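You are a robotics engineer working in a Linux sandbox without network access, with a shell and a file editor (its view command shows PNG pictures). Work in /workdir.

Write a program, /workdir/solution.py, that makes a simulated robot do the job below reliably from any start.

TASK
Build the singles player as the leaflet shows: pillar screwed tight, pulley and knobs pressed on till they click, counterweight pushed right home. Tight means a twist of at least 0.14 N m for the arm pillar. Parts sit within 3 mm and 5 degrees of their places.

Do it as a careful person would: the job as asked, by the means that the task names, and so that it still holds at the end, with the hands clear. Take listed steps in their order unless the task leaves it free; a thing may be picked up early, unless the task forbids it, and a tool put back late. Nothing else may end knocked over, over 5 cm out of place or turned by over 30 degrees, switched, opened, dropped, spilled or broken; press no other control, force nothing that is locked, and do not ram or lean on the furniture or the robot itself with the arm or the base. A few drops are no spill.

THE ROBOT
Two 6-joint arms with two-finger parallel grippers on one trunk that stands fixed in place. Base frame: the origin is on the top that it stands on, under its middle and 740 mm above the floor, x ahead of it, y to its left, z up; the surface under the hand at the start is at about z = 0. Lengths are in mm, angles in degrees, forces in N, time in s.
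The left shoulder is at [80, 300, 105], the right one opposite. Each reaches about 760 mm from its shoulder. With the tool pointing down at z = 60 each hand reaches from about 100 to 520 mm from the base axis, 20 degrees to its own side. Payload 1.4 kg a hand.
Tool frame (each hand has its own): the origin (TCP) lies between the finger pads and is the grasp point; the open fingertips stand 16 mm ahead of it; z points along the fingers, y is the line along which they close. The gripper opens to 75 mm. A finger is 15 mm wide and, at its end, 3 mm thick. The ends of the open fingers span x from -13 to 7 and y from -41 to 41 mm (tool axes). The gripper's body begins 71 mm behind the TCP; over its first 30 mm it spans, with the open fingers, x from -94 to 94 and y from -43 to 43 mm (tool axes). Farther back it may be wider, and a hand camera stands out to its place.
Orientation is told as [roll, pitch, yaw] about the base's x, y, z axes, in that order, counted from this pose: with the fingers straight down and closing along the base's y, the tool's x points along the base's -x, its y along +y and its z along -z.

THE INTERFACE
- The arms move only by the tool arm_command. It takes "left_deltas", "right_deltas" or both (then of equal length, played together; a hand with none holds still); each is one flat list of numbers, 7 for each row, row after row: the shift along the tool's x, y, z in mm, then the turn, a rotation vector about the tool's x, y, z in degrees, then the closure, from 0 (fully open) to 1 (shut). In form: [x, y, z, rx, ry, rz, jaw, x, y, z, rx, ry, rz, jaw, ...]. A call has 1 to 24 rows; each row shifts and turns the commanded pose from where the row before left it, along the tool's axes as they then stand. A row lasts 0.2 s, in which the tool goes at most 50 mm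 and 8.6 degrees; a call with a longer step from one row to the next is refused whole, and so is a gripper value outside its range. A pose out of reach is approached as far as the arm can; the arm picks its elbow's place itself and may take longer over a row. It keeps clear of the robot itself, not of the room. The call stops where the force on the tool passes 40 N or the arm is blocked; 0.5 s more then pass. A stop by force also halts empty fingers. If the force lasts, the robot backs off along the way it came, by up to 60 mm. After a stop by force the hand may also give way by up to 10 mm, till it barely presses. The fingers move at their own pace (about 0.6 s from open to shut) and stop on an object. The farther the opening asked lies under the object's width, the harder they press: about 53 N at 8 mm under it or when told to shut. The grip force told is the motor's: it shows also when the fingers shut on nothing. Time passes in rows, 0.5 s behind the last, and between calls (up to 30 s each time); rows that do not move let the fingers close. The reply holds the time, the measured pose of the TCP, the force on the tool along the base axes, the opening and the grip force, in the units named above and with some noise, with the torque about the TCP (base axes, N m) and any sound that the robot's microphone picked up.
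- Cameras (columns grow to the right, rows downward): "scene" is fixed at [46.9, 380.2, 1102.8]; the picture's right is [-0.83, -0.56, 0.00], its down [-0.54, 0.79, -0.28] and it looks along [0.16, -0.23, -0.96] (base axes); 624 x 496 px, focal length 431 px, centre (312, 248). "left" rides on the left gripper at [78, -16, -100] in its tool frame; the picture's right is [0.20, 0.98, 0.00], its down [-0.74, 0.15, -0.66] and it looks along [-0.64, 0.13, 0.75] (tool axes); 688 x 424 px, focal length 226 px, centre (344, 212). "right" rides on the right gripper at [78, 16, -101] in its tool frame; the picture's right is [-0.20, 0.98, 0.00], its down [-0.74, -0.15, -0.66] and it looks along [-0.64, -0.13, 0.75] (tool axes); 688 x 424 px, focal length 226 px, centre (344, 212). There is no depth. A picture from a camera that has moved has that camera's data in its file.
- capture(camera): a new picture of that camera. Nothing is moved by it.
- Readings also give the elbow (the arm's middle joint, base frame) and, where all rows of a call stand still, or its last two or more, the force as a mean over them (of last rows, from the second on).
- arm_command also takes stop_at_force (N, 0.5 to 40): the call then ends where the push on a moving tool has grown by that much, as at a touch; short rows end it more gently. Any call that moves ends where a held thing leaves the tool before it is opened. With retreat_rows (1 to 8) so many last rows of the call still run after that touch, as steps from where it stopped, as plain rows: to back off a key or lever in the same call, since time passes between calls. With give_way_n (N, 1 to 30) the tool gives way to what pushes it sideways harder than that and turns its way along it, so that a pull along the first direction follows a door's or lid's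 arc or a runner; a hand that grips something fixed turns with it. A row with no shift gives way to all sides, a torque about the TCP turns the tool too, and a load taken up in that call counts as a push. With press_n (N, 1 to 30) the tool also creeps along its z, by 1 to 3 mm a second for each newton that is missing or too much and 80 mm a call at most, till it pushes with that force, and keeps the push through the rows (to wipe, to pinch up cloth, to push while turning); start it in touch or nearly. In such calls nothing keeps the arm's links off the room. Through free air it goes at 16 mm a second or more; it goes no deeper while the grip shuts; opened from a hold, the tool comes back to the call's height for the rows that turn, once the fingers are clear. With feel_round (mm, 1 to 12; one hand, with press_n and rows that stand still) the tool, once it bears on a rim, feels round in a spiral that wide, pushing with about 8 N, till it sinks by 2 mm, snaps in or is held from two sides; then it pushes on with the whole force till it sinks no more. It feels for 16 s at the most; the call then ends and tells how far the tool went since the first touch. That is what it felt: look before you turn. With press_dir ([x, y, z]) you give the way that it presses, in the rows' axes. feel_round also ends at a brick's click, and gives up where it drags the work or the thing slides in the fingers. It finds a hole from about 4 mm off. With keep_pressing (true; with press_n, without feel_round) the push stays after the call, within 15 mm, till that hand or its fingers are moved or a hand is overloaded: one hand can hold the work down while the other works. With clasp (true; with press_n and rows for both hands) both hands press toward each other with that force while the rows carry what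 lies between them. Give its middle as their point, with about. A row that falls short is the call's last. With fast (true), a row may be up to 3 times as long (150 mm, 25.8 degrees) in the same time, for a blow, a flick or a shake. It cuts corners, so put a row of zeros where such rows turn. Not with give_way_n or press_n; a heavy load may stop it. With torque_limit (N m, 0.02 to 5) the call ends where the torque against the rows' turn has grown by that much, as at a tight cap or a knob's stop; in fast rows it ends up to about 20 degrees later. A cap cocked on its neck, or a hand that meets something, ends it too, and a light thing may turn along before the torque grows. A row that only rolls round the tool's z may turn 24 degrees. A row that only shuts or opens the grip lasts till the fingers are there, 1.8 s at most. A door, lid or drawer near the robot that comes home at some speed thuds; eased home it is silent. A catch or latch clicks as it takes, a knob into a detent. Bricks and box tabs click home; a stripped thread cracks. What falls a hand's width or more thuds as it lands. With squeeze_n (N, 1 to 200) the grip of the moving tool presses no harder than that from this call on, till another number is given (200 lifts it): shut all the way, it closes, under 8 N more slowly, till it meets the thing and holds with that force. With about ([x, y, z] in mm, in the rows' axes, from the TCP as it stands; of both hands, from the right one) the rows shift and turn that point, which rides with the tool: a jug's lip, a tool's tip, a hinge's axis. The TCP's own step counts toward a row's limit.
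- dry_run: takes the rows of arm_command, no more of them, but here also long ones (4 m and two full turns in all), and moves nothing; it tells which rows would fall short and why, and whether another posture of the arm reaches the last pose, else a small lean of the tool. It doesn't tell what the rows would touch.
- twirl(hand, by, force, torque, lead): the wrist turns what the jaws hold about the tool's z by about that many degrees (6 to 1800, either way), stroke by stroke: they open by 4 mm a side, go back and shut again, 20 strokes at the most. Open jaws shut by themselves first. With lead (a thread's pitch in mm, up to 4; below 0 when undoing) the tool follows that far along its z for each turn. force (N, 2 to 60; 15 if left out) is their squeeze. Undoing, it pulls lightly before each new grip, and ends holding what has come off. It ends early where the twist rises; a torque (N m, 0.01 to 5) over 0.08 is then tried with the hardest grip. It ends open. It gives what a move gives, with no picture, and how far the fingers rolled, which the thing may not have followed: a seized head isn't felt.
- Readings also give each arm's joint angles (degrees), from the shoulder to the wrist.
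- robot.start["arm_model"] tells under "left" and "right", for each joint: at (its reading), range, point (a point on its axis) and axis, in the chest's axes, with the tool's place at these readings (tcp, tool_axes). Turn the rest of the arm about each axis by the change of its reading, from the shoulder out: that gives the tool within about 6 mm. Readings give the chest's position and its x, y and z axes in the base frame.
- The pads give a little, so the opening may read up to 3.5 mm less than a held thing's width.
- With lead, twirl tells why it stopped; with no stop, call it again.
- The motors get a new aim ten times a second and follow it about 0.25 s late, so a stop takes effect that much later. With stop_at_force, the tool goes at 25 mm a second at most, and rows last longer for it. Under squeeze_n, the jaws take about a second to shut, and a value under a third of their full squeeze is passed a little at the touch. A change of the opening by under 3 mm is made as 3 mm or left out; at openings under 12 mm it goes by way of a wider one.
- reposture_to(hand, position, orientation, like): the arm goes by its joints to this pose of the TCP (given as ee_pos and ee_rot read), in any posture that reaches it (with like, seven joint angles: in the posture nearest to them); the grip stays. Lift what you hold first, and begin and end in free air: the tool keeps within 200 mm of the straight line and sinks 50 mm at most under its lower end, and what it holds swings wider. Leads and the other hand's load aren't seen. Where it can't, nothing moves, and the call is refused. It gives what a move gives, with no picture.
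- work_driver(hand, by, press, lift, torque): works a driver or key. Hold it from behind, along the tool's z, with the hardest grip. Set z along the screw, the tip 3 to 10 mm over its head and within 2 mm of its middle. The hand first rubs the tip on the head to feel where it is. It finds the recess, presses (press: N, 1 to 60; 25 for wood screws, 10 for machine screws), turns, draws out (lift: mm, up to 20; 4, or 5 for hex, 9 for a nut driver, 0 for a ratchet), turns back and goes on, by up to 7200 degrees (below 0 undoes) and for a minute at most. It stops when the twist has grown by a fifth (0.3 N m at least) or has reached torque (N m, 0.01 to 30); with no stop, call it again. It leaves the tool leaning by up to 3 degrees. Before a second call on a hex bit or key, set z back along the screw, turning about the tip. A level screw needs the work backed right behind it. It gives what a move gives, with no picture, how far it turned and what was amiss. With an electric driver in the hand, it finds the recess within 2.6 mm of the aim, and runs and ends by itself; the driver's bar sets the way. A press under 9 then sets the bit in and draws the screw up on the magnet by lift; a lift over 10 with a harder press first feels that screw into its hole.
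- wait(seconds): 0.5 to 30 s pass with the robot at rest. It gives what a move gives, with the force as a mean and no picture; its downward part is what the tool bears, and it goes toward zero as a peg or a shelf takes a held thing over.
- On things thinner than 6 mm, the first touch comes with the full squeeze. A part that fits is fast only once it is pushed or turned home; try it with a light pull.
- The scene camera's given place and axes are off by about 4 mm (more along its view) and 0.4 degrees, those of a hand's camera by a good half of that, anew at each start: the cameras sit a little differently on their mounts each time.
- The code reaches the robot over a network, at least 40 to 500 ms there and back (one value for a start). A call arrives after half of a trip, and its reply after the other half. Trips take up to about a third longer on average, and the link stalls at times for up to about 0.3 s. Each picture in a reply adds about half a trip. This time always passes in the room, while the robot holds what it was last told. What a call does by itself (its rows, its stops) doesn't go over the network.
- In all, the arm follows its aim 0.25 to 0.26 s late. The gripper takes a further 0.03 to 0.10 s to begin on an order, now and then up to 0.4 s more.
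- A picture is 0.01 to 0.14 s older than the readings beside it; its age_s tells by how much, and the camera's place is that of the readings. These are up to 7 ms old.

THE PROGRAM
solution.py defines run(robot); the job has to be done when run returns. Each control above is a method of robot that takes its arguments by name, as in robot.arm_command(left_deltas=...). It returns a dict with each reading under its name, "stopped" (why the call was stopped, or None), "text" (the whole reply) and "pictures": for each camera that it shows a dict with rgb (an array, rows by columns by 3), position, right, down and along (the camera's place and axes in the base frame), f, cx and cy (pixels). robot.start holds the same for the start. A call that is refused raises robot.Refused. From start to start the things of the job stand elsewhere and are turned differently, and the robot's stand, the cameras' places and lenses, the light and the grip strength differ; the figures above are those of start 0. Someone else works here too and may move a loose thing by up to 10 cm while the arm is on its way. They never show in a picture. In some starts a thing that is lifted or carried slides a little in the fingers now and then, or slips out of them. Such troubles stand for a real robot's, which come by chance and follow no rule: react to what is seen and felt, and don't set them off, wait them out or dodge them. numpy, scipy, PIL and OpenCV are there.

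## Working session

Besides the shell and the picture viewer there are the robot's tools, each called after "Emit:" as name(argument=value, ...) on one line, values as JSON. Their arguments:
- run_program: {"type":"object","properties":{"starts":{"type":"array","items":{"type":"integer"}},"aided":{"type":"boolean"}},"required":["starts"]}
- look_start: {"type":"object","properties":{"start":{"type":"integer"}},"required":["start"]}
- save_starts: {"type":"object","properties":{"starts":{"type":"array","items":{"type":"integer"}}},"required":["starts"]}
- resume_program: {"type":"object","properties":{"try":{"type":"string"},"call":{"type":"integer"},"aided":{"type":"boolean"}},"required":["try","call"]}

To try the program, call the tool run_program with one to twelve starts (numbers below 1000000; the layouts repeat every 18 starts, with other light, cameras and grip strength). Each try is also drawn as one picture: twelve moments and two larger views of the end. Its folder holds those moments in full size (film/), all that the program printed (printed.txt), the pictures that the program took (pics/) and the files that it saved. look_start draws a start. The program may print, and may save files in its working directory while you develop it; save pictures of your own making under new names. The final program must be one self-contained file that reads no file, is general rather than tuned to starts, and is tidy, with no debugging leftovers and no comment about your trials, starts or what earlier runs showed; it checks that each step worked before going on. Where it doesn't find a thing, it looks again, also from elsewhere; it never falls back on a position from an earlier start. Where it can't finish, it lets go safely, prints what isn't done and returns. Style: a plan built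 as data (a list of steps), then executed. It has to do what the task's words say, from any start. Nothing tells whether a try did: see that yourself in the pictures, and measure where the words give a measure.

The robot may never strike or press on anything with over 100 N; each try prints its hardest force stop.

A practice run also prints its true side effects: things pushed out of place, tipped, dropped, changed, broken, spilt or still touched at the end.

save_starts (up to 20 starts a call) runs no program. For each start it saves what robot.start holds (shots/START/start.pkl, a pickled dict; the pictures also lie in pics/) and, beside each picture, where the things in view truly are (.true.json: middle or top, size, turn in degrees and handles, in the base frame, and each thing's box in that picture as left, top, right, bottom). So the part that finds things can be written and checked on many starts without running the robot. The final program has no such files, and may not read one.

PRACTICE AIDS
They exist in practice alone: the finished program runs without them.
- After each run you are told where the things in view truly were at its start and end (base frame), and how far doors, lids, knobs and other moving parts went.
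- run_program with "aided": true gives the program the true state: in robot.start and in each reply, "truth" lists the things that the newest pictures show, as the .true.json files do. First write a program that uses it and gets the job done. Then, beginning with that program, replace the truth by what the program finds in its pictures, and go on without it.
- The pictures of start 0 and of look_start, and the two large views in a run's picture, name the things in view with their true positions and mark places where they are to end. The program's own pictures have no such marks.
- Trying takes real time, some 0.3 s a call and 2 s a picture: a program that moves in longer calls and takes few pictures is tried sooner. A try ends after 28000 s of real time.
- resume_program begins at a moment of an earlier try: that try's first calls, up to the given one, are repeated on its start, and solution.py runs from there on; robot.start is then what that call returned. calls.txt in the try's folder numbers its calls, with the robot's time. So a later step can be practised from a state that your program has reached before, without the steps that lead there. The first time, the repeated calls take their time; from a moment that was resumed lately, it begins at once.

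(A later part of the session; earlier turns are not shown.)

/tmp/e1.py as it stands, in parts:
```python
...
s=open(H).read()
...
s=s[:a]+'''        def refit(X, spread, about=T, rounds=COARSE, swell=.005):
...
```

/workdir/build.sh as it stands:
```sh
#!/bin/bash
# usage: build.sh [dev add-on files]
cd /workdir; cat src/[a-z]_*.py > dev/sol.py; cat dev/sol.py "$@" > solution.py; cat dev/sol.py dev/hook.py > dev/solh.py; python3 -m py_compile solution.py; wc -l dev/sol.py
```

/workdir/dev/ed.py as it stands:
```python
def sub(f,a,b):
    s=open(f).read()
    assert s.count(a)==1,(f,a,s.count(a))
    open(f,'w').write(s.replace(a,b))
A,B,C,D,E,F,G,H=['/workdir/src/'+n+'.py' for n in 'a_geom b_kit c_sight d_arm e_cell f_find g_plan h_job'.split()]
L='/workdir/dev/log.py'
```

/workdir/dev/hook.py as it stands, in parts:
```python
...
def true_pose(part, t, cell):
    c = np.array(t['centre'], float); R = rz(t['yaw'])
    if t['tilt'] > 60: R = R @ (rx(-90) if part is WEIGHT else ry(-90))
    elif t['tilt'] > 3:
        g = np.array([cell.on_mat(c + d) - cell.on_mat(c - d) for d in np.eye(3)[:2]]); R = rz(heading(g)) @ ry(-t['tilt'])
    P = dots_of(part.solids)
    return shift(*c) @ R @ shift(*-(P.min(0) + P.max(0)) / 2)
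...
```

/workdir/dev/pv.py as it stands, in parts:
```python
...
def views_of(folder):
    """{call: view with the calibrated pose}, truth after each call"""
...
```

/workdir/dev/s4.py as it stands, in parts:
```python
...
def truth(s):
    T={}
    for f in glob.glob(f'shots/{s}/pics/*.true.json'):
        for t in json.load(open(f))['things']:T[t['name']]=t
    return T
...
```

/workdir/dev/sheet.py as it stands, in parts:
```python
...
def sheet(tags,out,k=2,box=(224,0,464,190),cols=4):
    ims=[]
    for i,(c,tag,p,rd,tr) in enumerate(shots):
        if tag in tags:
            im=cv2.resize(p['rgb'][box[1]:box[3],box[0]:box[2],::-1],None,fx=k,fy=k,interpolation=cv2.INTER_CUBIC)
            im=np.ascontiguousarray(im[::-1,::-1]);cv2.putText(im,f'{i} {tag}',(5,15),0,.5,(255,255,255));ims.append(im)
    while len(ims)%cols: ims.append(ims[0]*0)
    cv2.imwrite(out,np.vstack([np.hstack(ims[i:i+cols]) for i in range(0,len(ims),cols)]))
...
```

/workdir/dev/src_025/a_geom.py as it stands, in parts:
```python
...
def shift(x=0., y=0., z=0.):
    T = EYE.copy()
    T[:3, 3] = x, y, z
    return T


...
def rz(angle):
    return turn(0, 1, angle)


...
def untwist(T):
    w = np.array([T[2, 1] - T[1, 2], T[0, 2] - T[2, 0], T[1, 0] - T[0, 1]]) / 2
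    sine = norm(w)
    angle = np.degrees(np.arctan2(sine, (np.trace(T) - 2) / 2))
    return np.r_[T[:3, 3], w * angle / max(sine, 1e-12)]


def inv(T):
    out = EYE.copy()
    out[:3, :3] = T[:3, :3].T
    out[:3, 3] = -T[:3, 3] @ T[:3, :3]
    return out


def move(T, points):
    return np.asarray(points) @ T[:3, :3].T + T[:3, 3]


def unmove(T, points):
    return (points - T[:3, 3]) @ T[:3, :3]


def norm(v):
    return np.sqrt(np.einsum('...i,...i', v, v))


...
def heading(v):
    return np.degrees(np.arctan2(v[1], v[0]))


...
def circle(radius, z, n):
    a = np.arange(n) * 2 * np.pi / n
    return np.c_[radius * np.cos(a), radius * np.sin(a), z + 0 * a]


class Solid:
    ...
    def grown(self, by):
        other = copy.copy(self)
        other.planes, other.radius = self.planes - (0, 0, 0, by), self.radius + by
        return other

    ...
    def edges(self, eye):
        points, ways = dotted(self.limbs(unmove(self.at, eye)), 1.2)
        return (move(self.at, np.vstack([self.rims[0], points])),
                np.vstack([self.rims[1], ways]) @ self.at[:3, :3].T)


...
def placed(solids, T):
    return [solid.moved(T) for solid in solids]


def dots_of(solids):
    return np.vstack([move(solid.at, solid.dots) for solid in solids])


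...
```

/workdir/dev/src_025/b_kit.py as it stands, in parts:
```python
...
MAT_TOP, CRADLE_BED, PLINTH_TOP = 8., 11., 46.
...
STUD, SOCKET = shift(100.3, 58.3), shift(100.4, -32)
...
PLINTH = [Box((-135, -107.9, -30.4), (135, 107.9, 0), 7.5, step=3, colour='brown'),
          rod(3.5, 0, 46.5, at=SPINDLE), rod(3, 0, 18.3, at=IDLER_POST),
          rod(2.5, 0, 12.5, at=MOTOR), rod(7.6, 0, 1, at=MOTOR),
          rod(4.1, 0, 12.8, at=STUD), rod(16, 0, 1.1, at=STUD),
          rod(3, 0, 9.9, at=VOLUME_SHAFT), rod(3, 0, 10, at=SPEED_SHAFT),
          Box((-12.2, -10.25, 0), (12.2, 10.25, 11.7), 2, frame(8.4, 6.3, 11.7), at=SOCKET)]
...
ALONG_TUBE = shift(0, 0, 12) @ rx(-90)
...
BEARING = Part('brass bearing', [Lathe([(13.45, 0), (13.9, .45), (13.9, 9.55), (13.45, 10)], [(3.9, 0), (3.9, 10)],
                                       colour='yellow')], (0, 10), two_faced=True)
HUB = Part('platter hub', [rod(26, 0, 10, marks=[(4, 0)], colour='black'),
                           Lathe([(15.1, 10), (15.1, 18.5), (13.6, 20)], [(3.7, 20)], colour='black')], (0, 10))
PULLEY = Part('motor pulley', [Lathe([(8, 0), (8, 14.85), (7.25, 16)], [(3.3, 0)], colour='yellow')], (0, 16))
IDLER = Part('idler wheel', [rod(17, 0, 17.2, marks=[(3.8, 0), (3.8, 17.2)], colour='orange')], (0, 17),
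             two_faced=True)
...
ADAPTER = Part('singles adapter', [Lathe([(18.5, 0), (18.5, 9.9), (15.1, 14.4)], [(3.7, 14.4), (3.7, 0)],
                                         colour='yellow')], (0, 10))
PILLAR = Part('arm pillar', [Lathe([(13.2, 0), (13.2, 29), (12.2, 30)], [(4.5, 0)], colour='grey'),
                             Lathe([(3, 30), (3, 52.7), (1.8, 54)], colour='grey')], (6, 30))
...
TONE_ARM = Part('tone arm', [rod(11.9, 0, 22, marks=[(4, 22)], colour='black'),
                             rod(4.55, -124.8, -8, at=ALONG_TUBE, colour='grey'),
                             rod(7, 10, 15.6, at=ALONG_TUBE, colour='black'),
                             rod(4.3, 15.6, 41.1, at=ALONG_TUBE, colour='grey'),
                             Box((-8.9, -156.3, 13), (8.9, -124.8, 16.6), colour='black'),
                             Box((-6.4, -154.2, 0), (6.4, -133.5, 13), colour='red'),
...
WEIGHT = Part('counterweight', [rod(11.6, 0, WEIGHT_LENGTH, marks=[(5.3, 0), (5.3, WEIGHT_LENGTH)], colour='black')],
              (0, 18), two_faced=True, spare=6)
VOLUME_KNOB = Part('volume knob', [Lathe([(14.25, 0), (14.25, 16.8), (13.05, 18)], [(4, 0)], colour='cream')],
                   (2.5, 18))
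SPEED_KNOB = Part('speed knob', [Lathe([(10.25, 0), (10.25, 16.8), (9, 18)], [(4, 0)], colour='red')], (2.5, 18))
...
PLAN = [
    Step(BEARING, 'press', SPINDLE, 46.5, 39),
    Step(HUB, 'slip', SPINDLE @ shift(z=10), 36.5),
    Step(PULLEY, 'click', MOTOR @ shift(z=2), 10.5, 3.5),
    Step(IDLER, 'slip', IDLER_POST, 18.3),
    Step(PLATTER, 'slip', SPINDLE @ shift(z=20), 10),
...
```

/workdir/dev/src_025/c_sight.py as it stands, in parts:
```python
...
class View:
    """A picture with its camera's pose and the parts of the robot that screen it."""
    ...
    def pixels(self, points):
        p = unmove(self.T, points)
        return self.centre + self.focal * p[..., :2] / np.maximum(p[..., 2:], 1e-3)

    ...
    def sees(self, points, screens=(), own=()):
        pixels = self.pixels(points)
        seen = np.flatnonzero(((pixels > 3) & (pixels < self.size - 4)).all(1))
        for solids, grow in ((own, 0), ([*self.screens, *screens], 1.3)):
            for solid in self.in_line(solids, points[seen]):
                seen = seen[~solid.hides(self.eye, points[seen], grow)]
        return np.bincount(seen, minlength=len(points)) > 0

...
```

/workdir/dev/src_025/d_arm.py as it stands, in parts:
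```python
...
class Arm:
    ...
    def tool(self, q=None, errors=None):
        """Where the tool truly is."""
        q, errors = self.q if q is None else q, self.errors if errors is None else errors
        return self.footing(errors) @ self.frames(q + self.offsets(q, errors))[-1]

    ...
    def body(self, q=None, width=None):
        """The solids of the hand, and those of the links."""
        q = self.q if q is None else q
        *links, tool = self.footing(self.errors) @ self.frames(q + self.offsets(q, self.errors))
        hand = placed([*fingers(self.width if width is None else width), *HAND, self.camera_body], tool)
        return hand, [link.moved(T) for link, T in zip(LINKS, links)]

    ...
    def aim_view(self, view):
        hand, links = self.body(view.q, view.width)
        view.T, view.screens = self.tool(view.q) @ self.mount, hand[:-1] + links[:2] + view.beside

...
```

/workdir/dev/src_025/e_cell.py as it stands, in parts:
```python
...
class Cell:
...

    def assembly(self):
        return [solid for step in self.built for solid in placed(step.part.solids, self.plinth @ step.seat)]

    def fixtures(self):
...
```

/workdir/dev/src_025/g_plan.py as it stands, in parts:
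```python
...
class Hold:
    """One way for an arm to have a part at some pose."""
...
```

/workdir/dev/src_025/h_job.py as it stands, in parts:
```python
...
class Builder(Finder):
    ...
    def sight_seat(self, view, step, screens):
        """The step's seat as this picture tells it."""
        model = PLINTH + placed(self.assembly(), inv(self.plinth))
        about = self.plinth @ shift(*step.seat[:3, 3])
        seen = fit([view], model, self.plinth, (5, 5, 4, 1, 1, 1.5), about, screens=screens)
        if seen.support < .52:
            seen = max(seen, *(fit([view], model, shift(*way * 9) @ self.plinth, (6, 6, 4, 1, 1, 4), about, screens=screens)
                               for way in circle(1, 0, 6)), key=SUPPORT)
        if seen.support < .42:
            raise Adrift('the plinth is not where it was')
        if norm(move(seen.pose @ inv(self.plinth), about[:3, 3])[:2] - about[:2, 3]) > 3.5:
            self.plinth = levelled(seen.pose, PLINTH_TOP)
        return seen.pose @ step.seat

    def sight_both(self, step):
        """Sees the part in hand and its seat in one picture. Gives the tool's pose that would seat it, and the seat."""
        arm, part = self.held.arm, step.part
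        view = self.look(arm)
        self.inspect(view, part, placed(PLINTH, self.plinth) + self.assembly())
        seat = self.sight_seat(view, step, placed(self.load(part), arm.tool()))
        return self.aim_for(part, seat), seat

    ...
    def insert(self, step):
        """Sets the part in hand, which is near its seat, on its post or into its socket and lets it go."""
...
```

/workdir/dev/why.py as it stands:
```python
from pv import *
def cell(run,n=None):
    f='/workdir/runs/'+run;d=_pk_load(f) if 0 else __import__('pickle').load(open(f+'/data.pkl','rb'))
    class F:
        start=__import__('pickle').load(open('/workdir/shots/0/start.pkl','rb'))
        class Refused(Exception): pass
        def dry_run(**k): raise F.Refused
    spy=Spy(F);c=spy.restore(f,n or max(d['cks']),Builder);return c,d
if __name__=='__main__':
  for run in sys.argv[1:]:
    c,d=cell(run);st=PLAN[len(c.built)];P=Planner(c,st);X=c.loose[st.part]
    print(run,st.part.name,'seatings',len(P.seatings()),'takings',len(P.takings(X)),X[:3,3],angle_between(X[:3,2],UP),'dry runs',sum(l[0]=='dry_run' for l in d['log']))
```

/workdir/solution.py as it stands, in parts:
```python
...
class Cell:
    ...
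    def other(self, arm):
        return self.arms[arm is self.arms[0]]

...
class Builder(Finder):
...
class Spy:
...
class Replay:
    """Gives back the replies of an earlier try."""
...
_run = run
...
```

```bash
cd /workdir; for s in 94 96; do awk '/plan counterweight/{f=1} f{print} /built 10/{if(f)exit}' runs/025_start$s/log.txt | grep -v "seat sup" | cut -c1-150 | head -50; done
```

```text
[619 t915] plan counterweight right final cost [0.1 1.2] q [ 33.  12. 112.  39. 101.  29.] [33. 37. 68. 43. 75. 37.]
[624 t926] study counterweight merit [0.87 0.84] change [0.  0.3 2.3 1.2 0.  0. ] at [ 356. -115.   23.] 90  TRUE [355.0, -115.0, 23.0] yaw -90.0 tilt
[627 t931] grasp right lean 23 width -0.4 miss [-0.1  0.6 -0.3 -0.1 -0.1  0. ]
[629 t932]   held sup 0.85 157 slid [ 0.3 -0.5 -0.6  0.   0.   0. ] 
[633 t944]   held sup 0.79 145 slid [ 0.5 -0.5 -0.9  0.   0.   0. ]  TRUE rel[ 0.7 -3.  36. ] yaw -85.0 tilt 90
    [635] creep 30.2 True short 30.7 lateral [ 0.7 -1.5  1.8] rot [0.6 0.7 0.1]
[636 t947]   held sup 0.84 116 slid [ 0.6 -0.5 -1.1  0.   0.   0. ]  TRUE rel[ 2.3  2.  31.9] yaw -84.0 tilt 89
    [643] creep 23.2 True short 23.7 lateral [ 0.1 -0.2  0.2] rot [-1.3  2.8  0.4]
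    [644] push 3.5 short 8.9 miss [-7.4 -2.4  5.4  0.2 -0.8  0. ] f [14.4, 6.4, 1.7]
[646 t956]   held sup 0.84 94 slid [ 0.6 -0.5 -1.2  0.   0.   0. ]  TRUE rel[ 0.7  4.  26. ] yaw -84.0 tilt 91
[646 t956] enter 25.8 of 25.7
[649 t959]   held sup 0.79 106 slid [ 0.8 -0.5 -1.3  0.   0.   0. ]  TRUE rel[-1.8  6.  31.3] yaw -84.0 tilt 90
    [653] creep 30.2 True short 30.3 lateral [-0.3 -0.1 -0.6] rot [-0.1  1.3  0. ]
[654 t964]   held sup 0.84 124 slid [ 0.8 -0.5 -1.4  0.   0.   0. ]  TRUE rel[-0.9  0.  30.2] yaw -84.0 tilt 89
    [661] creep 23.2 False short 24.2 lateral [ 0.3 -0.3  0.7] rot [-0.1  3.   0. ]
    [663] push 3.5 short 6.6 miss [-3.9 -3.   6.2 -0.4 -1.4  0. ] f [14.6, 6.4, 1.5]
[665 t975]   held sup 0.81 91 slid [ 0.9 -0.5 -1.4  0.  -0.1  0. ]  TRUE rel[ 1.6  6.  25.9] yaw -84.0 tilt 91
[665 t975] enter 25.5 of 25.7
[668 t978]   held sup 0.72 93 slid [ 0.9 -0.4 -1.5  0.  -0.1  0. ]  TRUE rel[-0.8 10.  31.2] yaw -84.0 tilt 91
    [676] creep 30.2 True short 29.7 lateral [0.3 0.7 0.7] rot [-1.   1.3 -0.1]
[677 t986]   held sup 0.83 116 slid [ 0.9 -0.5 -1.5  0.  -0.1  0. ]  TRUE rel[-1.8  3.  31.3] yaw -83.0 tilt 89
    [681] creep 23.2 False short 30.0 lateral [-0.1 -0.4 -0.2] rot [-0.2  2.  -0.2]
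    [683] push 3.5 short 8.1 miss [-6.  -2.9  6.5 -0.2 -1.2 -0.1] f [8.1, 2.8, 0.5]
[685 t994]   held sup 0.8 94 slid [ 1.  -0.5 -1.5  0.  -0.1  0. ]  TRUE rel[ 0.7  7.  26. ] yaw -84.0 tilt 91
[685 t994] enter 25.4 of 25.7
[688 t997]   held sup 0.74 110 slid [ 1.  -0.5 -1.6  0.  -0.1  0. ]  TRUE rel[-0.7  6.  32.2] yaw -84.0 tilt 91
    [694] creep 30.2 False short 33.4 lateral [ 0.1 -0.4  0.3] rot [-0.1  0.6 -0.1]
[695 t1004]   held sup 0.83 132 slid [ 0.9 -0.4 -1.6  0.  -0.1  0. ]  TRUE rel[-0.5  0.  34.2] yaw -84.0 tilt 89
    [709] creep 23.2 False short 23.8 lateral [0.2 0.5 0.4] rot [-0.2  3.3  0.2]
    [711] push 3.5 short 6.6 miss [-4.3 -1.5  5.1 -0.5 -1.1 -0.3] f [11.0, 2.7, 0.8]
[713 t1021]   held sup 0.83 96 slid [ 0.9 -0.5 -1.5  0.  -0.1  0. ]  TRUE rel[ 0.7  3.  26. ] yaw -83.0 tilt 91
[713 t1021] enter 25.5 of 25.7
[716 t1024]   held sup 0.79 111 slid [ 0.8 -0.5 -1.4  0.  -0.1  0. ]  TRUE rel[-1.7  4.  32.3] yaw -83.0 tilt 91
    [722] creep 30.2 True short 30.5 lateral [-0.3 -1.3 -0.6] rot [0.  1.1 0.3]
[723 t1031]   held sup 0.83 126 slid [ 0.9 -0.5 -1.5  0.  -0.1  0.1]  TRUE rel[ 1.2  1.  31. ] yaw -84.0 tilt 89
    [732] creep 23.2 True short 23.4 lateral [-0.6  0.7 -1.4] rot [-0.6  3.4 -0.1]
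    [734] push 3.5 short -7.4 miss [ 7.5  2.4 -2.1 -0.2  1.2 -0.2] f [6.9, 2.3, 1.3]
[736 t1044]   held sup 0.84 96 slid [ 0.8 -0.4 -1.4  0.  -0.1  0.1]  TRUE rel[ 0.1  0.  11. ] yaw -84.0 tilt 89
[736 t1044] enter 10.3 of 25.7
[740 t1048] check counterweight merit [0.73 0.78] [ 0.  -0.2 10.8  0.2  0.   0. ] fast False  TRUE rel[-0.9  0.  11.1] yaw -83.0 tilt 90 plinth [369.0
[747 t1063] check counterweight merit [0.8  0.75] [-0.2  0.4 11.1  0.2 -0.5  0. ] fast False  TRUE rel[-0.9  0.  11.1] yaw -83.0 tilt 90 plinth [369.0
    width 44.8
[757 t1081] squeezed True
[758 t1081] check counterweight merit [0.71 0.72] [-0.5  0.3  0.4  1.2 -0.4  0. ] fast True  TRUE rel[-1.  0.  1.] yaw -83.0 tilt 90 plinth [369.0, 14
== checkpoint 758: built 10
[595 t1073] plan counterweight right final cost [0.1 1.4] q [ 10.  -6. 131.  29.  97.   8.] [ 54.  41.  61.  38. 100. -48.]
[598 t1079] study counterweight merit [0.78 0.71] change [ 0.  -1.7  1.6 -1.1  0.   0. ] at [ 356. -267.   23.] 90  TRUE [355.0, -265.0, 23.0] yaw -90
[601 t1084] grasp right lean 22 width -0.3 miss [ 0.2  1.6  1.2 -0.4  0.2  0.1]
[603 t1086]   held sup 0.77 157 slid [-0.4 -0.3 -0.5  0.   0.   0. ] 
[607 t1098]   held sup 0.69 131 slid [-0.6 -0.3 -0.2  0.   0.   0. ]  TRUE rel[-4.1  3.  34.7] yaw 3.0 tilt 89
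    [613] creep 30.2 True short 30.6 lateral [0.3 1.1 0.7] rot [ 0.2  1.1 -0.3]
[614 t1105]   held sup 0.77 116 slid [-0.9 -0.3  0.1  0.   0.   0. ]  TRUE rel[-3.3  1.  30.6] yaw 3.0 tilt 89
    [628] creep 23.2 False short 27.5 lateral [0.1 1.  0.3] rot [ 0.1  2.1 -0.2]
    [630] push 3.5 short 9.9 miss [-6.3  6.3  9.1  0.4 -1.1 -0.4] f [3.0, 10.5, 1.2]
[632 t1127]   held sup 0.69 105 slid [-1.  -0.4  0.3  0.   0.   0. ]  TRUE rel[-4.4  8.  25.7] yaw 3.0 tilt 91
[632 t1127] enter 27.5 of 25.7
[635 t1130]   held sup 0.73 116 slid [-1.1 -0.4  0.4  0.   0.   0. ]  TRUE rel[-1.3  7.  30.6] yaw 3.0 tilt 91
    [639] creep 30.2 True short 30.4 lateral [0.1 1.5 0.4] rot [ 0.2  1.4 -0.1]
[640 t1136]   held sup 0.75 117 slid [-1.2 -0.4  0.6  0.   0.   0. ]  TRUE rel[-2.3  1.  28.6] yaw 3.0 tilt 89
    [649] creep 23.2 False short 27.8 lateral [-0.4  0.3 -1. ] rot [ 0.3  2.3 -0.3]
    [651] push 3.5 short 8.8 miss [-6.2  5.8  7.   0.2 -1.1 -0.5] f [3.8, 9.7, 0.2]
[653 t1152]   held sup 0.68 117 slid [-1.2 -0.4  0.7  0.   0.   0. ]  TRUE rel[-6.4  6.  25.7] yaw 4.0 tilt 91
[653 t1152] enter 27.6 of 25.7
[656 t1156]   held sup 0.68 126 slid [-1.2 -0.4  0.7  0.   0.   0. ]  TRUE rel[-4.3  6.  28.7] yaw 3.0 tilt 91
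    [663] creep 30.2 True short 30.8 lateral [-0.5 -0.1 -1.1] rot [ 0.6  1.4 -0.1]
[664 t1164]   held sup 0.77 119 slid [-1.3 -0.5  0.7  0.   0.   0. ]  TRUE rel[-2.3  0.  28.6] yaw 3.0 tilt 89
    [675] creep 23.2 False short 27.7 lateral [0.1 0.4 0.4] rot [ 0.6  2.4 -0.1]
    [677] push 3.5 short 9.0 miss [-5.3  4.9  9.6  0.1 -0.5 -0.5] f [3.8, 9.5, 0.7]
[679 t1182]   held sup 0.69 108 slid [-1.3 -0.4  0.8  0.   0.   0. ]  TRUE rel[-4.4 10.  25.7] yaw 4.0 tilt 90
[679 t1182] enter 28.1 of 25.7
[682 t1186]   held sup 0.69 122 slid [-1.3 -0.4  0.8  0.   0.   0. ]  TRUE rel[-2.3 10.  29.6] yaw 3.0 tilt 90
    [687] creep 30.2 True short 30.2 lateral [0.5 1.2 1.3] rot [0.1 1.9 0. ]
[688 t1192]   held sup 0.77 115 slid [-1.3 -0.4  0.8  0.   0.   0. ]  TRUE rel[-1.3 -2.  28.6] yaw 3.0 tilt 88
    [699] creep 23.2 False short 27.2 lateral [0.5 0.1 1.2] rot [0.6 3.  0. ]
    [701] push 3.5 short 9.4 miss [-5.6  6.7  9.8  0.3 -0.9 -0.4] f [4.2, 10.8, 0.0]
[703 t1210]   held sup 0.71 121 slid [-1.2 -0.4  0.8  0.   0.   0. ]  TRUE rel[-5.4 10.  25.7] yaw 3.0 tilt 91
[703 t1210] enter 27.8 of 25.7
[706 t1214]   held sup 0.68 131 slid [-1.2 -0.5  0.8  0.   0.   0. ]  TRUE rel[-4.3  8.  29.7] yaw 3.0 tilt 91
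    [710] creep 30.2 True short 30.3 lateral [ 0.2 -0.5  0.5] rot [-0.1  1.1 -0.1]
[711 t1220]   held sup 0.81 111 slid [-1.3 -0.4  0.8  0.   0.   0. ]  TRUE rel[-0.3  0.  29.5] yaw 3.0 tilt 89
    [725] creep 23.2 False short 25.1 lateral [0.2 0.  0.4] rot [-0.5  2.3  0.1]
    [727] push 3.5 short -5.8 miss [ 6.3 -0.9 -0.7  0.3  1.1 -0.2] f [-0.1, 2.4, 1.1]
[729 t1241]   held sup 0.74 72 slid [-1.3 -0.5  0.8  0.   0.   0. ]  TRUE rel[1.  0.  8.5] yaw 3.0 tilt 89
[729 t1241] enter 11.5 of 25.7
[733 t1247] check counterweight merit [0.73 0.77] [1.6 0.3 9.3 1.3 0.7 0. ] fast False  TRUE rel[2.  0.  9.4] yaw 0.0 tilt 90 plinth [358.0, 32.0] 2.0
[739 t1262] check counterweight merit [0.73 0.78] [ 0.   0.4  9.7  0.6 -0.3  0. ] fast False  TRUE rel[2.  0.  9.4] yaw 0.0 tilt 90 plinth [358.0, 32.
    width 44.6
[748 t1280] squeezed True
[749 t1280] check counterweight merit [0.65 0.76] [-0.2  0.   0.6  0.6  0.5  0. ] fast True  TRUE rel[0.7 0.  0.5] yaw 0.0 tilt 90 plinth [358.0, 32.0
== checkpoint 749: built 10
```

```bash
cd /workdir; export OMP_NUM_THREADS=1; cat > dev/sv.py <<'E'
from why import *
def state(run,n):
    """the cell as at the checkpoint before call n, and the view of call n"""
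    c0,get,out,d=views_of(run);k=max(x for x in d['cks'] if x<n);c,_=cell(run,k);v=get(n)
    v.arm=c.arms[v.arm.name=='right'];return c,v,PLAN[len(c.built)]
def overlay(v,solids,im,col,sc,screens=()):
    P=np.vstack([s.edges(v.eye)[0] for s in solids]);P=P[v.sees(P,screens,solids)]
    for x,y in (v.pixels(P)+.5)*sc-.5: cv2.circle(im,(int(round(x)),int(round(y))),1,col,-1)
if __name__=='__main__':
  ims=[]
  for a in sys.argv[1:]:
    run,n=a.split(':');c,v,st=state(run,int(n));P0=c.plinth
    t=v.truth[st.part.name];X=true_pose(st.part,t,c)
    seat=c.sight_seat(v,st,placed(st.part.solids,X));P=seat@inv(st.seat)
    im=cv2.resize(v.rgb[...,::-1],None,fx=2,fy=2,interpolation=cv2.INTER_CUBIC)
    overlay(v,placed(PLINTH+placed(c.assembly(),inv(c.plinth)),P),im,(0,255,0),2)
    print(a,untwist(inv(P0@st.seat)@seat));ims.append(im[:620])
  sheet(ims,1)
E
cd dev; python3 sv.py 025_start96:614 025_start90:612
```

```text
025_start96:614 [ 0.43 -0.93 -0.89 -0.15 -0.22  0.38]
025_start90:612 [ 3.35  1.48 -1.7   0.56  0.58  1.44]
```

View /workdir/dev/v.png

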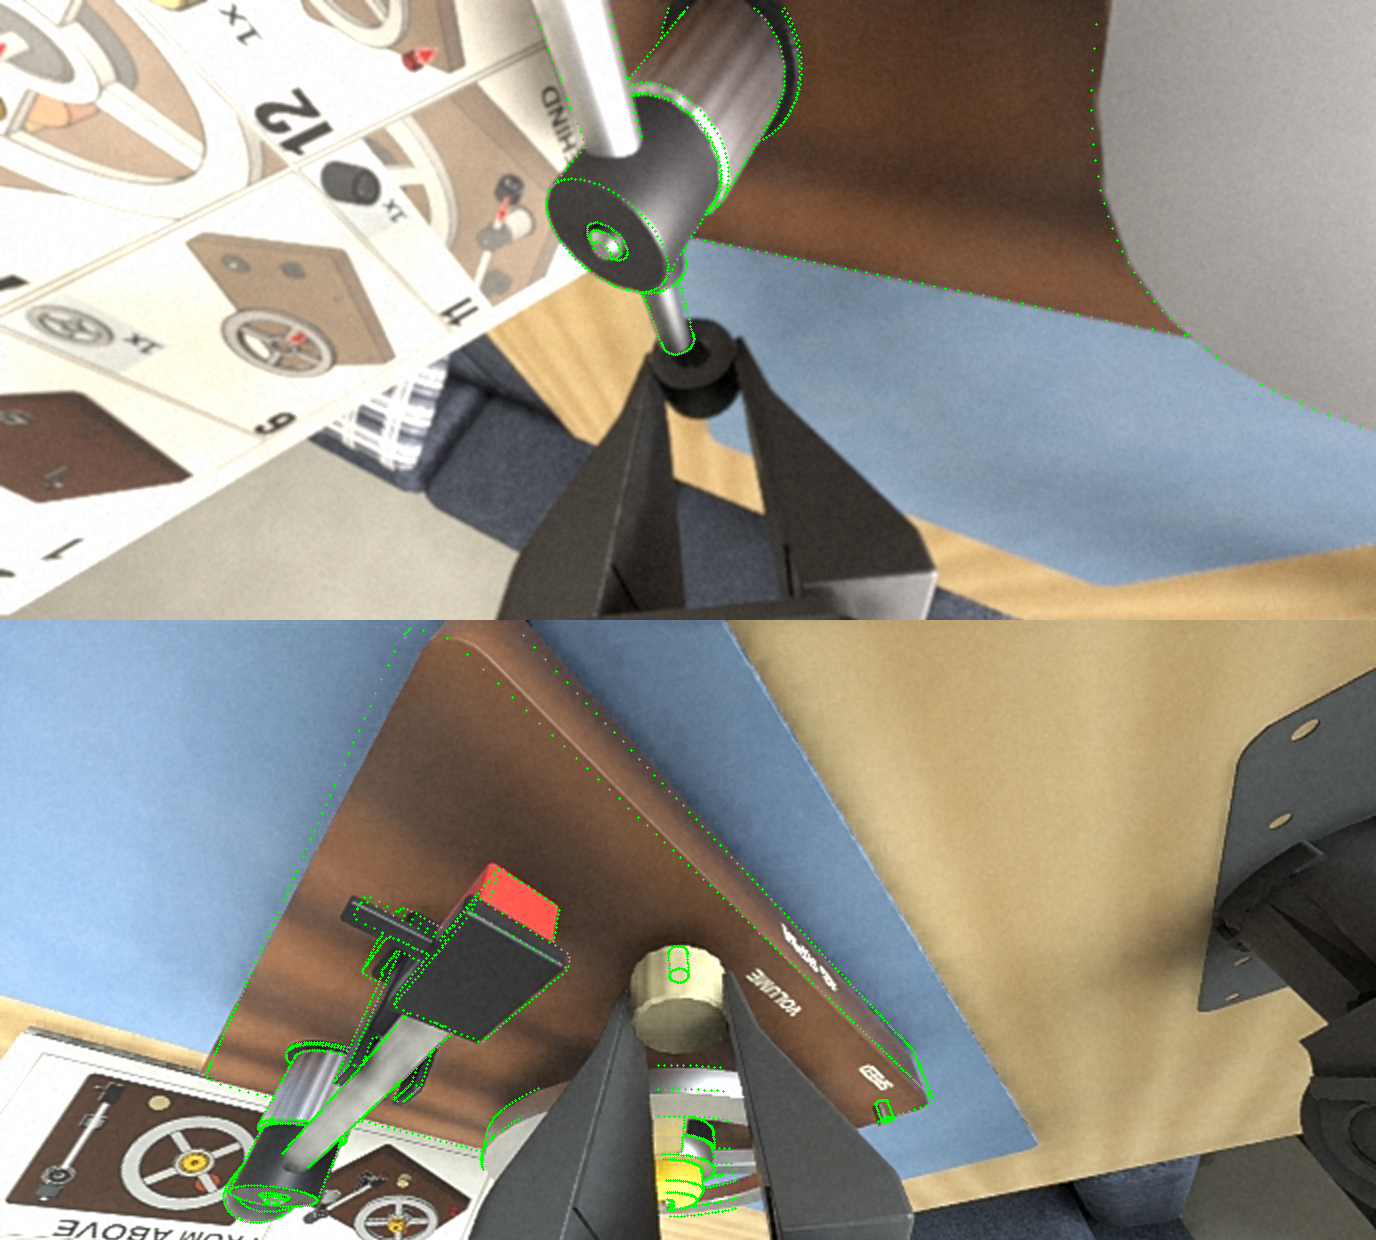

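```bash
cd /workdir; export OMP_NUM_THREADS=1 OPENBLAS_NUM_THREADS=1; cat > dev/sb0.py <<'E'
"""replays a logged try with its own program and records each in-hand look"""
import sys,os,pickle,zlib,importlib.util,tempfile,io,contextlib
os.chdir(tempfile.mkdtemp())
for run in sys.argv[1:]:
    f='/workdir/runs/'+run
    spec=importlib.util.spec_from_file_location('solution',f+'/solution.py');S=importlib.util.module_from_spec(spec);sys.modules['solution']=S;spec.loader.exec_module(S)
    S.say=lambda *a,**k:None
    R=S.Replay(f);out=[];i0=S.Builder.inspect
    def hold(h): return dict(arm=h.arm.name,pose=h.pose,grip=h.grip,width=h.width)
    def inspect(c,view,part,screens=()):
        out.append(dict(run=run,n=c.robot.n,part=part.name,both=bool(screens),held=hold(c.held),taken=hold(c.taken),first=c.held is c.taken,plinth=c.plinth,mat=c.mat,leaflet=c.leaflet,built=len(c.built),
            errs=[a.errors for a in c.arms],mounts=[a.mount for a in c.arms],q=view.q,q2=c.other(view.arm).q,width=view.width,file=R.files[R.i-1],pic=R.log[R.i-1][3][view.arm.name],truth=dict(c.robot.truth)))
        r=i0(c,view,part,screens);out[-1].update(after=c.held.grip,sup=r.support);return r
    S.Builder.inspect=inspect
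    spy=S.Spy(R)
    try:
        with contextlib.redirect_stdout(io.StringIO()): S._run(spy)
    except SystemExit as e: print(run,e)
    pickle.dump((out,spy.truth),open(f'/workdir/dev/ds/sb_{run}.pkl','wb'));print(run,len(out),R.i,len(R.log),flush=True)
E
cd dev; (timeout 575 python3 sb0.py 025_start111 025_start96 025_start102 025_start103 025_start92 025_start94 > /tmp/a 2>&1 & timeout 575 python3 sb0.py 025_start100 025_start91 025_start105 025_start106 025_start107 025_start90 > /tmp/b 2>&1; wait; cat /tmp/a /tmp/b)
```

```text
025_start111 45 913 913
025_start96 51 820 820
025_start102 44 814 814
025_start103 40 682 682
025_start92 41 773 773
025_start94 54 889 889
025_start100 40 746 746
025_start91 39 675 675
025_start105 39 677 677
025_start106 39 686 686
025_start107 37 658 658
025_start90 43 721 721
```

```bash
cd /workdir; export OMP_NUM_THREADS=1 OPENBLAS_NUM_THREADS=1; ls dev/ds/sb_* | wc -l; cat > dev/sb1.py <<'E'
"""seat and in-hand sightings against the truth"""
from pv import *
import pickle,glob,collections
class F0:
    start=pickle.load(open('/workdir/shots/0/start.pkl','rb'));Refused=Exception
C=Builder(F0)
def load(pat='*'):
    for f in sorted(glob.glob(f'/workdir/dev/ds/sb_{pat}.pkl')):
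        out,end=pickle.load(open(f,'rb'))
        for o in out: o['end']=end;yield o
def setup(o):
    c=C;c.mat,c.plinth,c.leaflet,c.built=o['mat'],o['plinth'],o['leaflet'],PLAN[:o['built']]
    for a,e,m in zip(c.arms,o['errs'],o['mounts']): a.errors=e;a.mount=m
    arm=c.arms[o['held']['arm']=='right'];arm.q,arm.width=o['q'],o['width']
    v=View(dict(o['pic'],rgb=cv2.imread(o['file'])[...,::-1].copy()));v.arm,v.q,v.width=arm,o['q'],o['width'];v.beside=sum(c.other(arm).body(o['q2']),[]);arm.aim_view(v)
    H=lambda h:Hold(arm,h['pose'],h['grip'],h['width'])
    c.taken=H(o['taken']);c.held=c.taken if o['first'] else H(o['held'])
    return c,v,PLAN[o['built']]
def mid(part): D=dots_of(part.solids);return (D.min(0)+D.max(0))/2
def true_plinth(o):
    """the plinth's pose from all seated parts at the end"""
    E=o['end'];p=E['walnut plinth'];P=shift(*p['centre'][:2],PLINTH_TOP)@rz(p['yaw'])
    S=[s for s in PLAN if s.part in (BEARING,HUB,PULLEY,IDLER,ADAPTER,PILLAR,VOLUME_KNOB,SPEED_KNOB)]
    def res(x):
        Q=P@shift(x[0],x[1])@rz(x[2]);return np.r_[np.concatenate([move(Q@s.seat,mid(s.part))[:2]-E[s.part.name]['centre'][:2] for s in S]),x]
    x=least_squares(res,np.zeros(3)).x;return P@shift(x[0],x[1])@rz(x[2])
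def error(o):
    c,v,st=setup(o);part=st.part;c.look=lambda arm:v
    goal,seat=c.sight_both(st);X=v.arm.tool()@inv(c.held.grip)
    est=unmove(seat,move(X,mid(part)));T=true_plinth(o)@st.seat
    if part is WEIGHT: T=true_plinth(o)@STUD@shift(z=32)@rz((o['truth']['tone arm']['yaw']-heading(true_plinth(o)[:,0])+180)%360-180)@ALONG_TUBE@shift(z=15.6)
    tru=unmove(T,np.array(o['truth'][part.name]['centre'],float))
    return est-tru,tru
if __name__=='__main__':
    R=collections.defaultdict(list);pat=sys.argv[1] if len(sys.argv)>1 else '.'
    for o in load():
        if not o['both'] or not re.search(pat,o['part']): continue
        try: e,tru=error(o)
        except Trouble as t: print(o['run'][9:],o['n'],o['part'],t);continue
        R[o['part']].append(e)
        if norm(e[:2])>2.5 or len(sys.argv)>2: print(o['run'][9:],o['n'],o['part'],'err',e.round(1),'true',tru.round(1))
    for p,E in R.items(): E=np.array(E);print(p,len(E),'rms lat',np.sqrt((E[:,:2]**2).sum(1).mean()).round(2),'mean',E.mean(0).round(1),'sd',E.std(0).round(1))
E
cd dev; python3 sb1.py
```

```text
12
100 522 arm rest err [-1.  -3.3 -1.3] true [-0.1  0.6 45. ]
102 713 speed knob err [-8.3  3.3 -4.3] true [-15.7  -2.3  44. ]
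102 723 speed knob err [-9.6  3.7 -4.1] true [ 8.3 -6.3 24. ]
105 514 tone arm err [ 2.3  1.5 -1.8] true [ -8. -59.  46.]
90 589 volume knob err [-5.8  0.4  0.7] true [-1.1 -2.5 32. ]
90 593 volume knob err [-4.6 -0.2  1. ] true [ 3.9 -2.5 22. ]
90 609 volume knob err [-4.5 -0.4  0.7] true [ 4.9  0.5 24. ]
90 612 volume knob err [-3.7 -0.6  1. ] true [ 3.9  0.5 19. ]
90 623 volume knob err [-3.3 -0.7  0.7] true [ 3.9  0.5 22. ]
90 628 volume knob err [-3.2 -1.   1.6] true [ 3.9  2.5 22. ]
90 646 volume knob err [-3.3 -1.1  1.5] true [ 2.9  3.5 21. ]
90 653 volume knob err [-3.2 -0.8  0.8] true [ 2.9 -0.5 24. ]
91 469 arm rest err [ 1.9 -1.7 -0.6] true [-3.6  5.4 45. ]
91 605 volume knob err [ 2.5 -1.1 -1.1] true [-3.3  1.9 30. ]
91 609 volume knob err [ 2.4 -1.1 -0.9] true [-3.3  1.9 25. ]
92 739 speed knob err [ 3.  -1.7 -1.1] true [ 1.4 -5.7 31. ]
92 749 speed knob err [ 2.3 -1.1 -1.3] true [-1.6  0.3 23. ]
94 263 motor pulley err [-1.1  2.6 -0.9] true [-0.2 -3.4 30. ]
96 729 counterweight err [3.1 1.1 3.3] true [-0.2  0.  17.3]
brass bearing 24 rms lat 0.9 mean [-0.  -0.   0.3] sd [0.6 0.7 0.6]
platter hub 24 rms lat 0.95 mean [-0.   0.3  0.1] sd [0.6 0.6 0.4]
motor pulley 24 rms lat 1.69 mean [-0.2  0.9 -1.2] sd [0.9 1.1 0.5]
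idler wheel 24 rms lat 1.17 mean [-0.2  0.6 -0.6] sd [0.8 0.6 0.4]
spoked platter 24 rms lat 0.99 mean [ 0.   0.2 -0.1] sd [0.8 0.6 0.4]
singles adapter 24 rms lat 1.34 mean [-0.   0.6  0. ] sd [0.8 0.9 0.5]
arm pillar 24 rms lat 1.33 mean [ 0.7  0.4 -0.6] sd [0.8 0.7 0.7]
arm rest 24 rms lat 1.39 mean [ 0.4 -0.3 -0.3] sd [0.8 1.  0.4]
tone arm 24 rms lat 1.28 mean [ 0.8  0.1 -0.2] sd [0.6 0.8 0.8]
counterweight 60 rms lat 1.06 mean [0.6 0.1 1.2] sd [0.7 0.6 0.9]
volume knob 30 rms lat 2.4 mean [-0.9 -0.4  0.3] sd [2.1 0.7 0.8]
speed knob 29 rms lat 2.82 mean [-0.8  0.2 -0.4] sd [2.5 1.1 1.1]
```

```bash
cd /workdir; export OMP_NUM_THREADS=1 OPENBLAS_NUM_THREADS=1; python3 - <<'E'
import sys; sys.path.insert(0,'dev')
from ed import *
sub(E,'''    def assembly(self):
        return [solid for step in self.built for solid in placed(step.part.solids, self.plinth @ step.seat)]
''','''    def assembly(self, but=()):
        return [solid for step in self.built if step.part not in but
                for solid in placed(step.part.solids, self.plinth @ step.seat)]
''')
sub(H,'''        """The step's seat as this picture tells it."""
        model = PLINTH + placed(self.assembly(), inv(self.plinth))
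''','''        """The step's seat as this picture tells it. The tone arm has play, so it is no guide to the plinth's seats."""
        guides = self.assembly(but=() if step.part is WEIGHT else (TONE_ARM, WEIGHT))
        model = PLINTH + placed(guides, inv(self.plinth))
        screens = [*screens, *(solid.grown(2) for solid in self.assembly()[len(guides):])]
''')
E
./build.sh dev/hook.py dev/log.py; cd dev; python3 sb1.py knob; python3 sb1.py weight all | grep "^9[46]"
```

```text
2168 dev/sol.py
102 713 speed knob err [-8.3  3.3 -4.3] true [-15.7  -2.3  44. ]
102 723 speed knob err [-9.6  3.7 -4.1] true [ 8.3 -6.3 24. ]
92 739 speed knob err [ 3.  -1.7 -1.1] true [ 1.4 -5.7 31. ]
92 749 speed knob err [ 2.3 -1.1 -1.3] true [-1.6  0.3 23. ]
volume knob 30 rms lat 1.07 mean [ 0.1 -0.3  0.2] sd [0.7 0.7 0.6]
speed knob 29 rms lat 2.81 mean [-0.8  0.2 -0.4] sd [2.5 1.1 1.1]
94 633 counterweight err [ 0.5 -0.1  0.4] true [ 1.4 -3.  44.3]
94 636 counterweight err [0.3 0.  0.7] true [ 3.   2.  40.1]
94 646 counterweight err [ 0.1 -0.2  0.9] true [ 1.3  4.  34.3]
94 649 counterweight err [ 0.9 -0.6  0.6] true [-1.1  6.  39.6]
94 654 counterweight err [ 0.5 -0.1  0.6] true [-0.2  0.  38.5]
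94 665 counterweight err [ 0.6 -0.1  0.8] true [ 2.3  6.  34.2]
94 668 counterweight err [ 0.2 -1.   0.6] true [-0.1 10.  39.5]
94 677 counterweight err [ 0.9 -0.6  0.1] true [-1.1  3.  39.6]
94 685 counterweight err [ 1.9 -0.6  0.5] true [ 0.5  7.  34.3]
94 688 counterweight err [ 1.4 -0.5 -0.3] true [-1.   6.  40.4]
94 695 counterweight err [ 1.5 -0.6  0.4] true [-0.8  0.  42.4]
94 713 counterweight err [-0.  -0.2  0.6] true [ 2.2  3.  34.2]
94 716 counterweight err [ 0.2 -0.2  0.1] true [-0.   4.  40.6]
94 723 counterweight err [-0.1 -0.8  0.2] true [ 2.8  1.  39.2]
94 736 counterweight err [ 0.2 -0.4  0.1] true [ 0.8  0.  19.2]
96 607 counterweight err [1.  0.6 1.3] true [-4.2  3.  43.5]
96 614 counterweight err [1.2 0.9 1.6] true [-3.3  1.  39.5]
96 632 counterweight err [0.5 0.2 2.3] true [-3.6  8.  34.6]
96 635 counterweight err [0.1 0.5 1.7] true [-0.3  7.  39.4]
96 640 counterweight err [0.5 0.5 2.4] true [-1.4  1.  37.5]
96 653 counterweight err [-0.5  0.8  2.3] true [-4.7  6.  34.8]
96 656 counterweight err [0.3 0.4 2.2] true [-3.4  6.  37.6]
96 664 counterweight err [0.7 0.3 2.8] true [-1.4  0.  37.5]
96 679 counterweight err [0.8 0.7 2.8] true [-3.6 10.  34.6]
96 682 counterweight err [0.6 1.1 2.1] true [-1.4 10.  38.5]
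96 688 counterweight err [0.  0.5 2.6] true [-0.5 -2.  37.4]
96 703 counterweight err [0.  0.1 2.5] true [-3.7 10.  34.7]
96 706 counterweight err [1.2 0.3 2.9] true [-4.3  8.  38.5]
96 711 counterweight err [0.8 0.8 2.4] true [-0.3  0.  38.4]
96 729 counterweight err [3.1 1.1 3.3] true [-0.2  0.  17.3]
```

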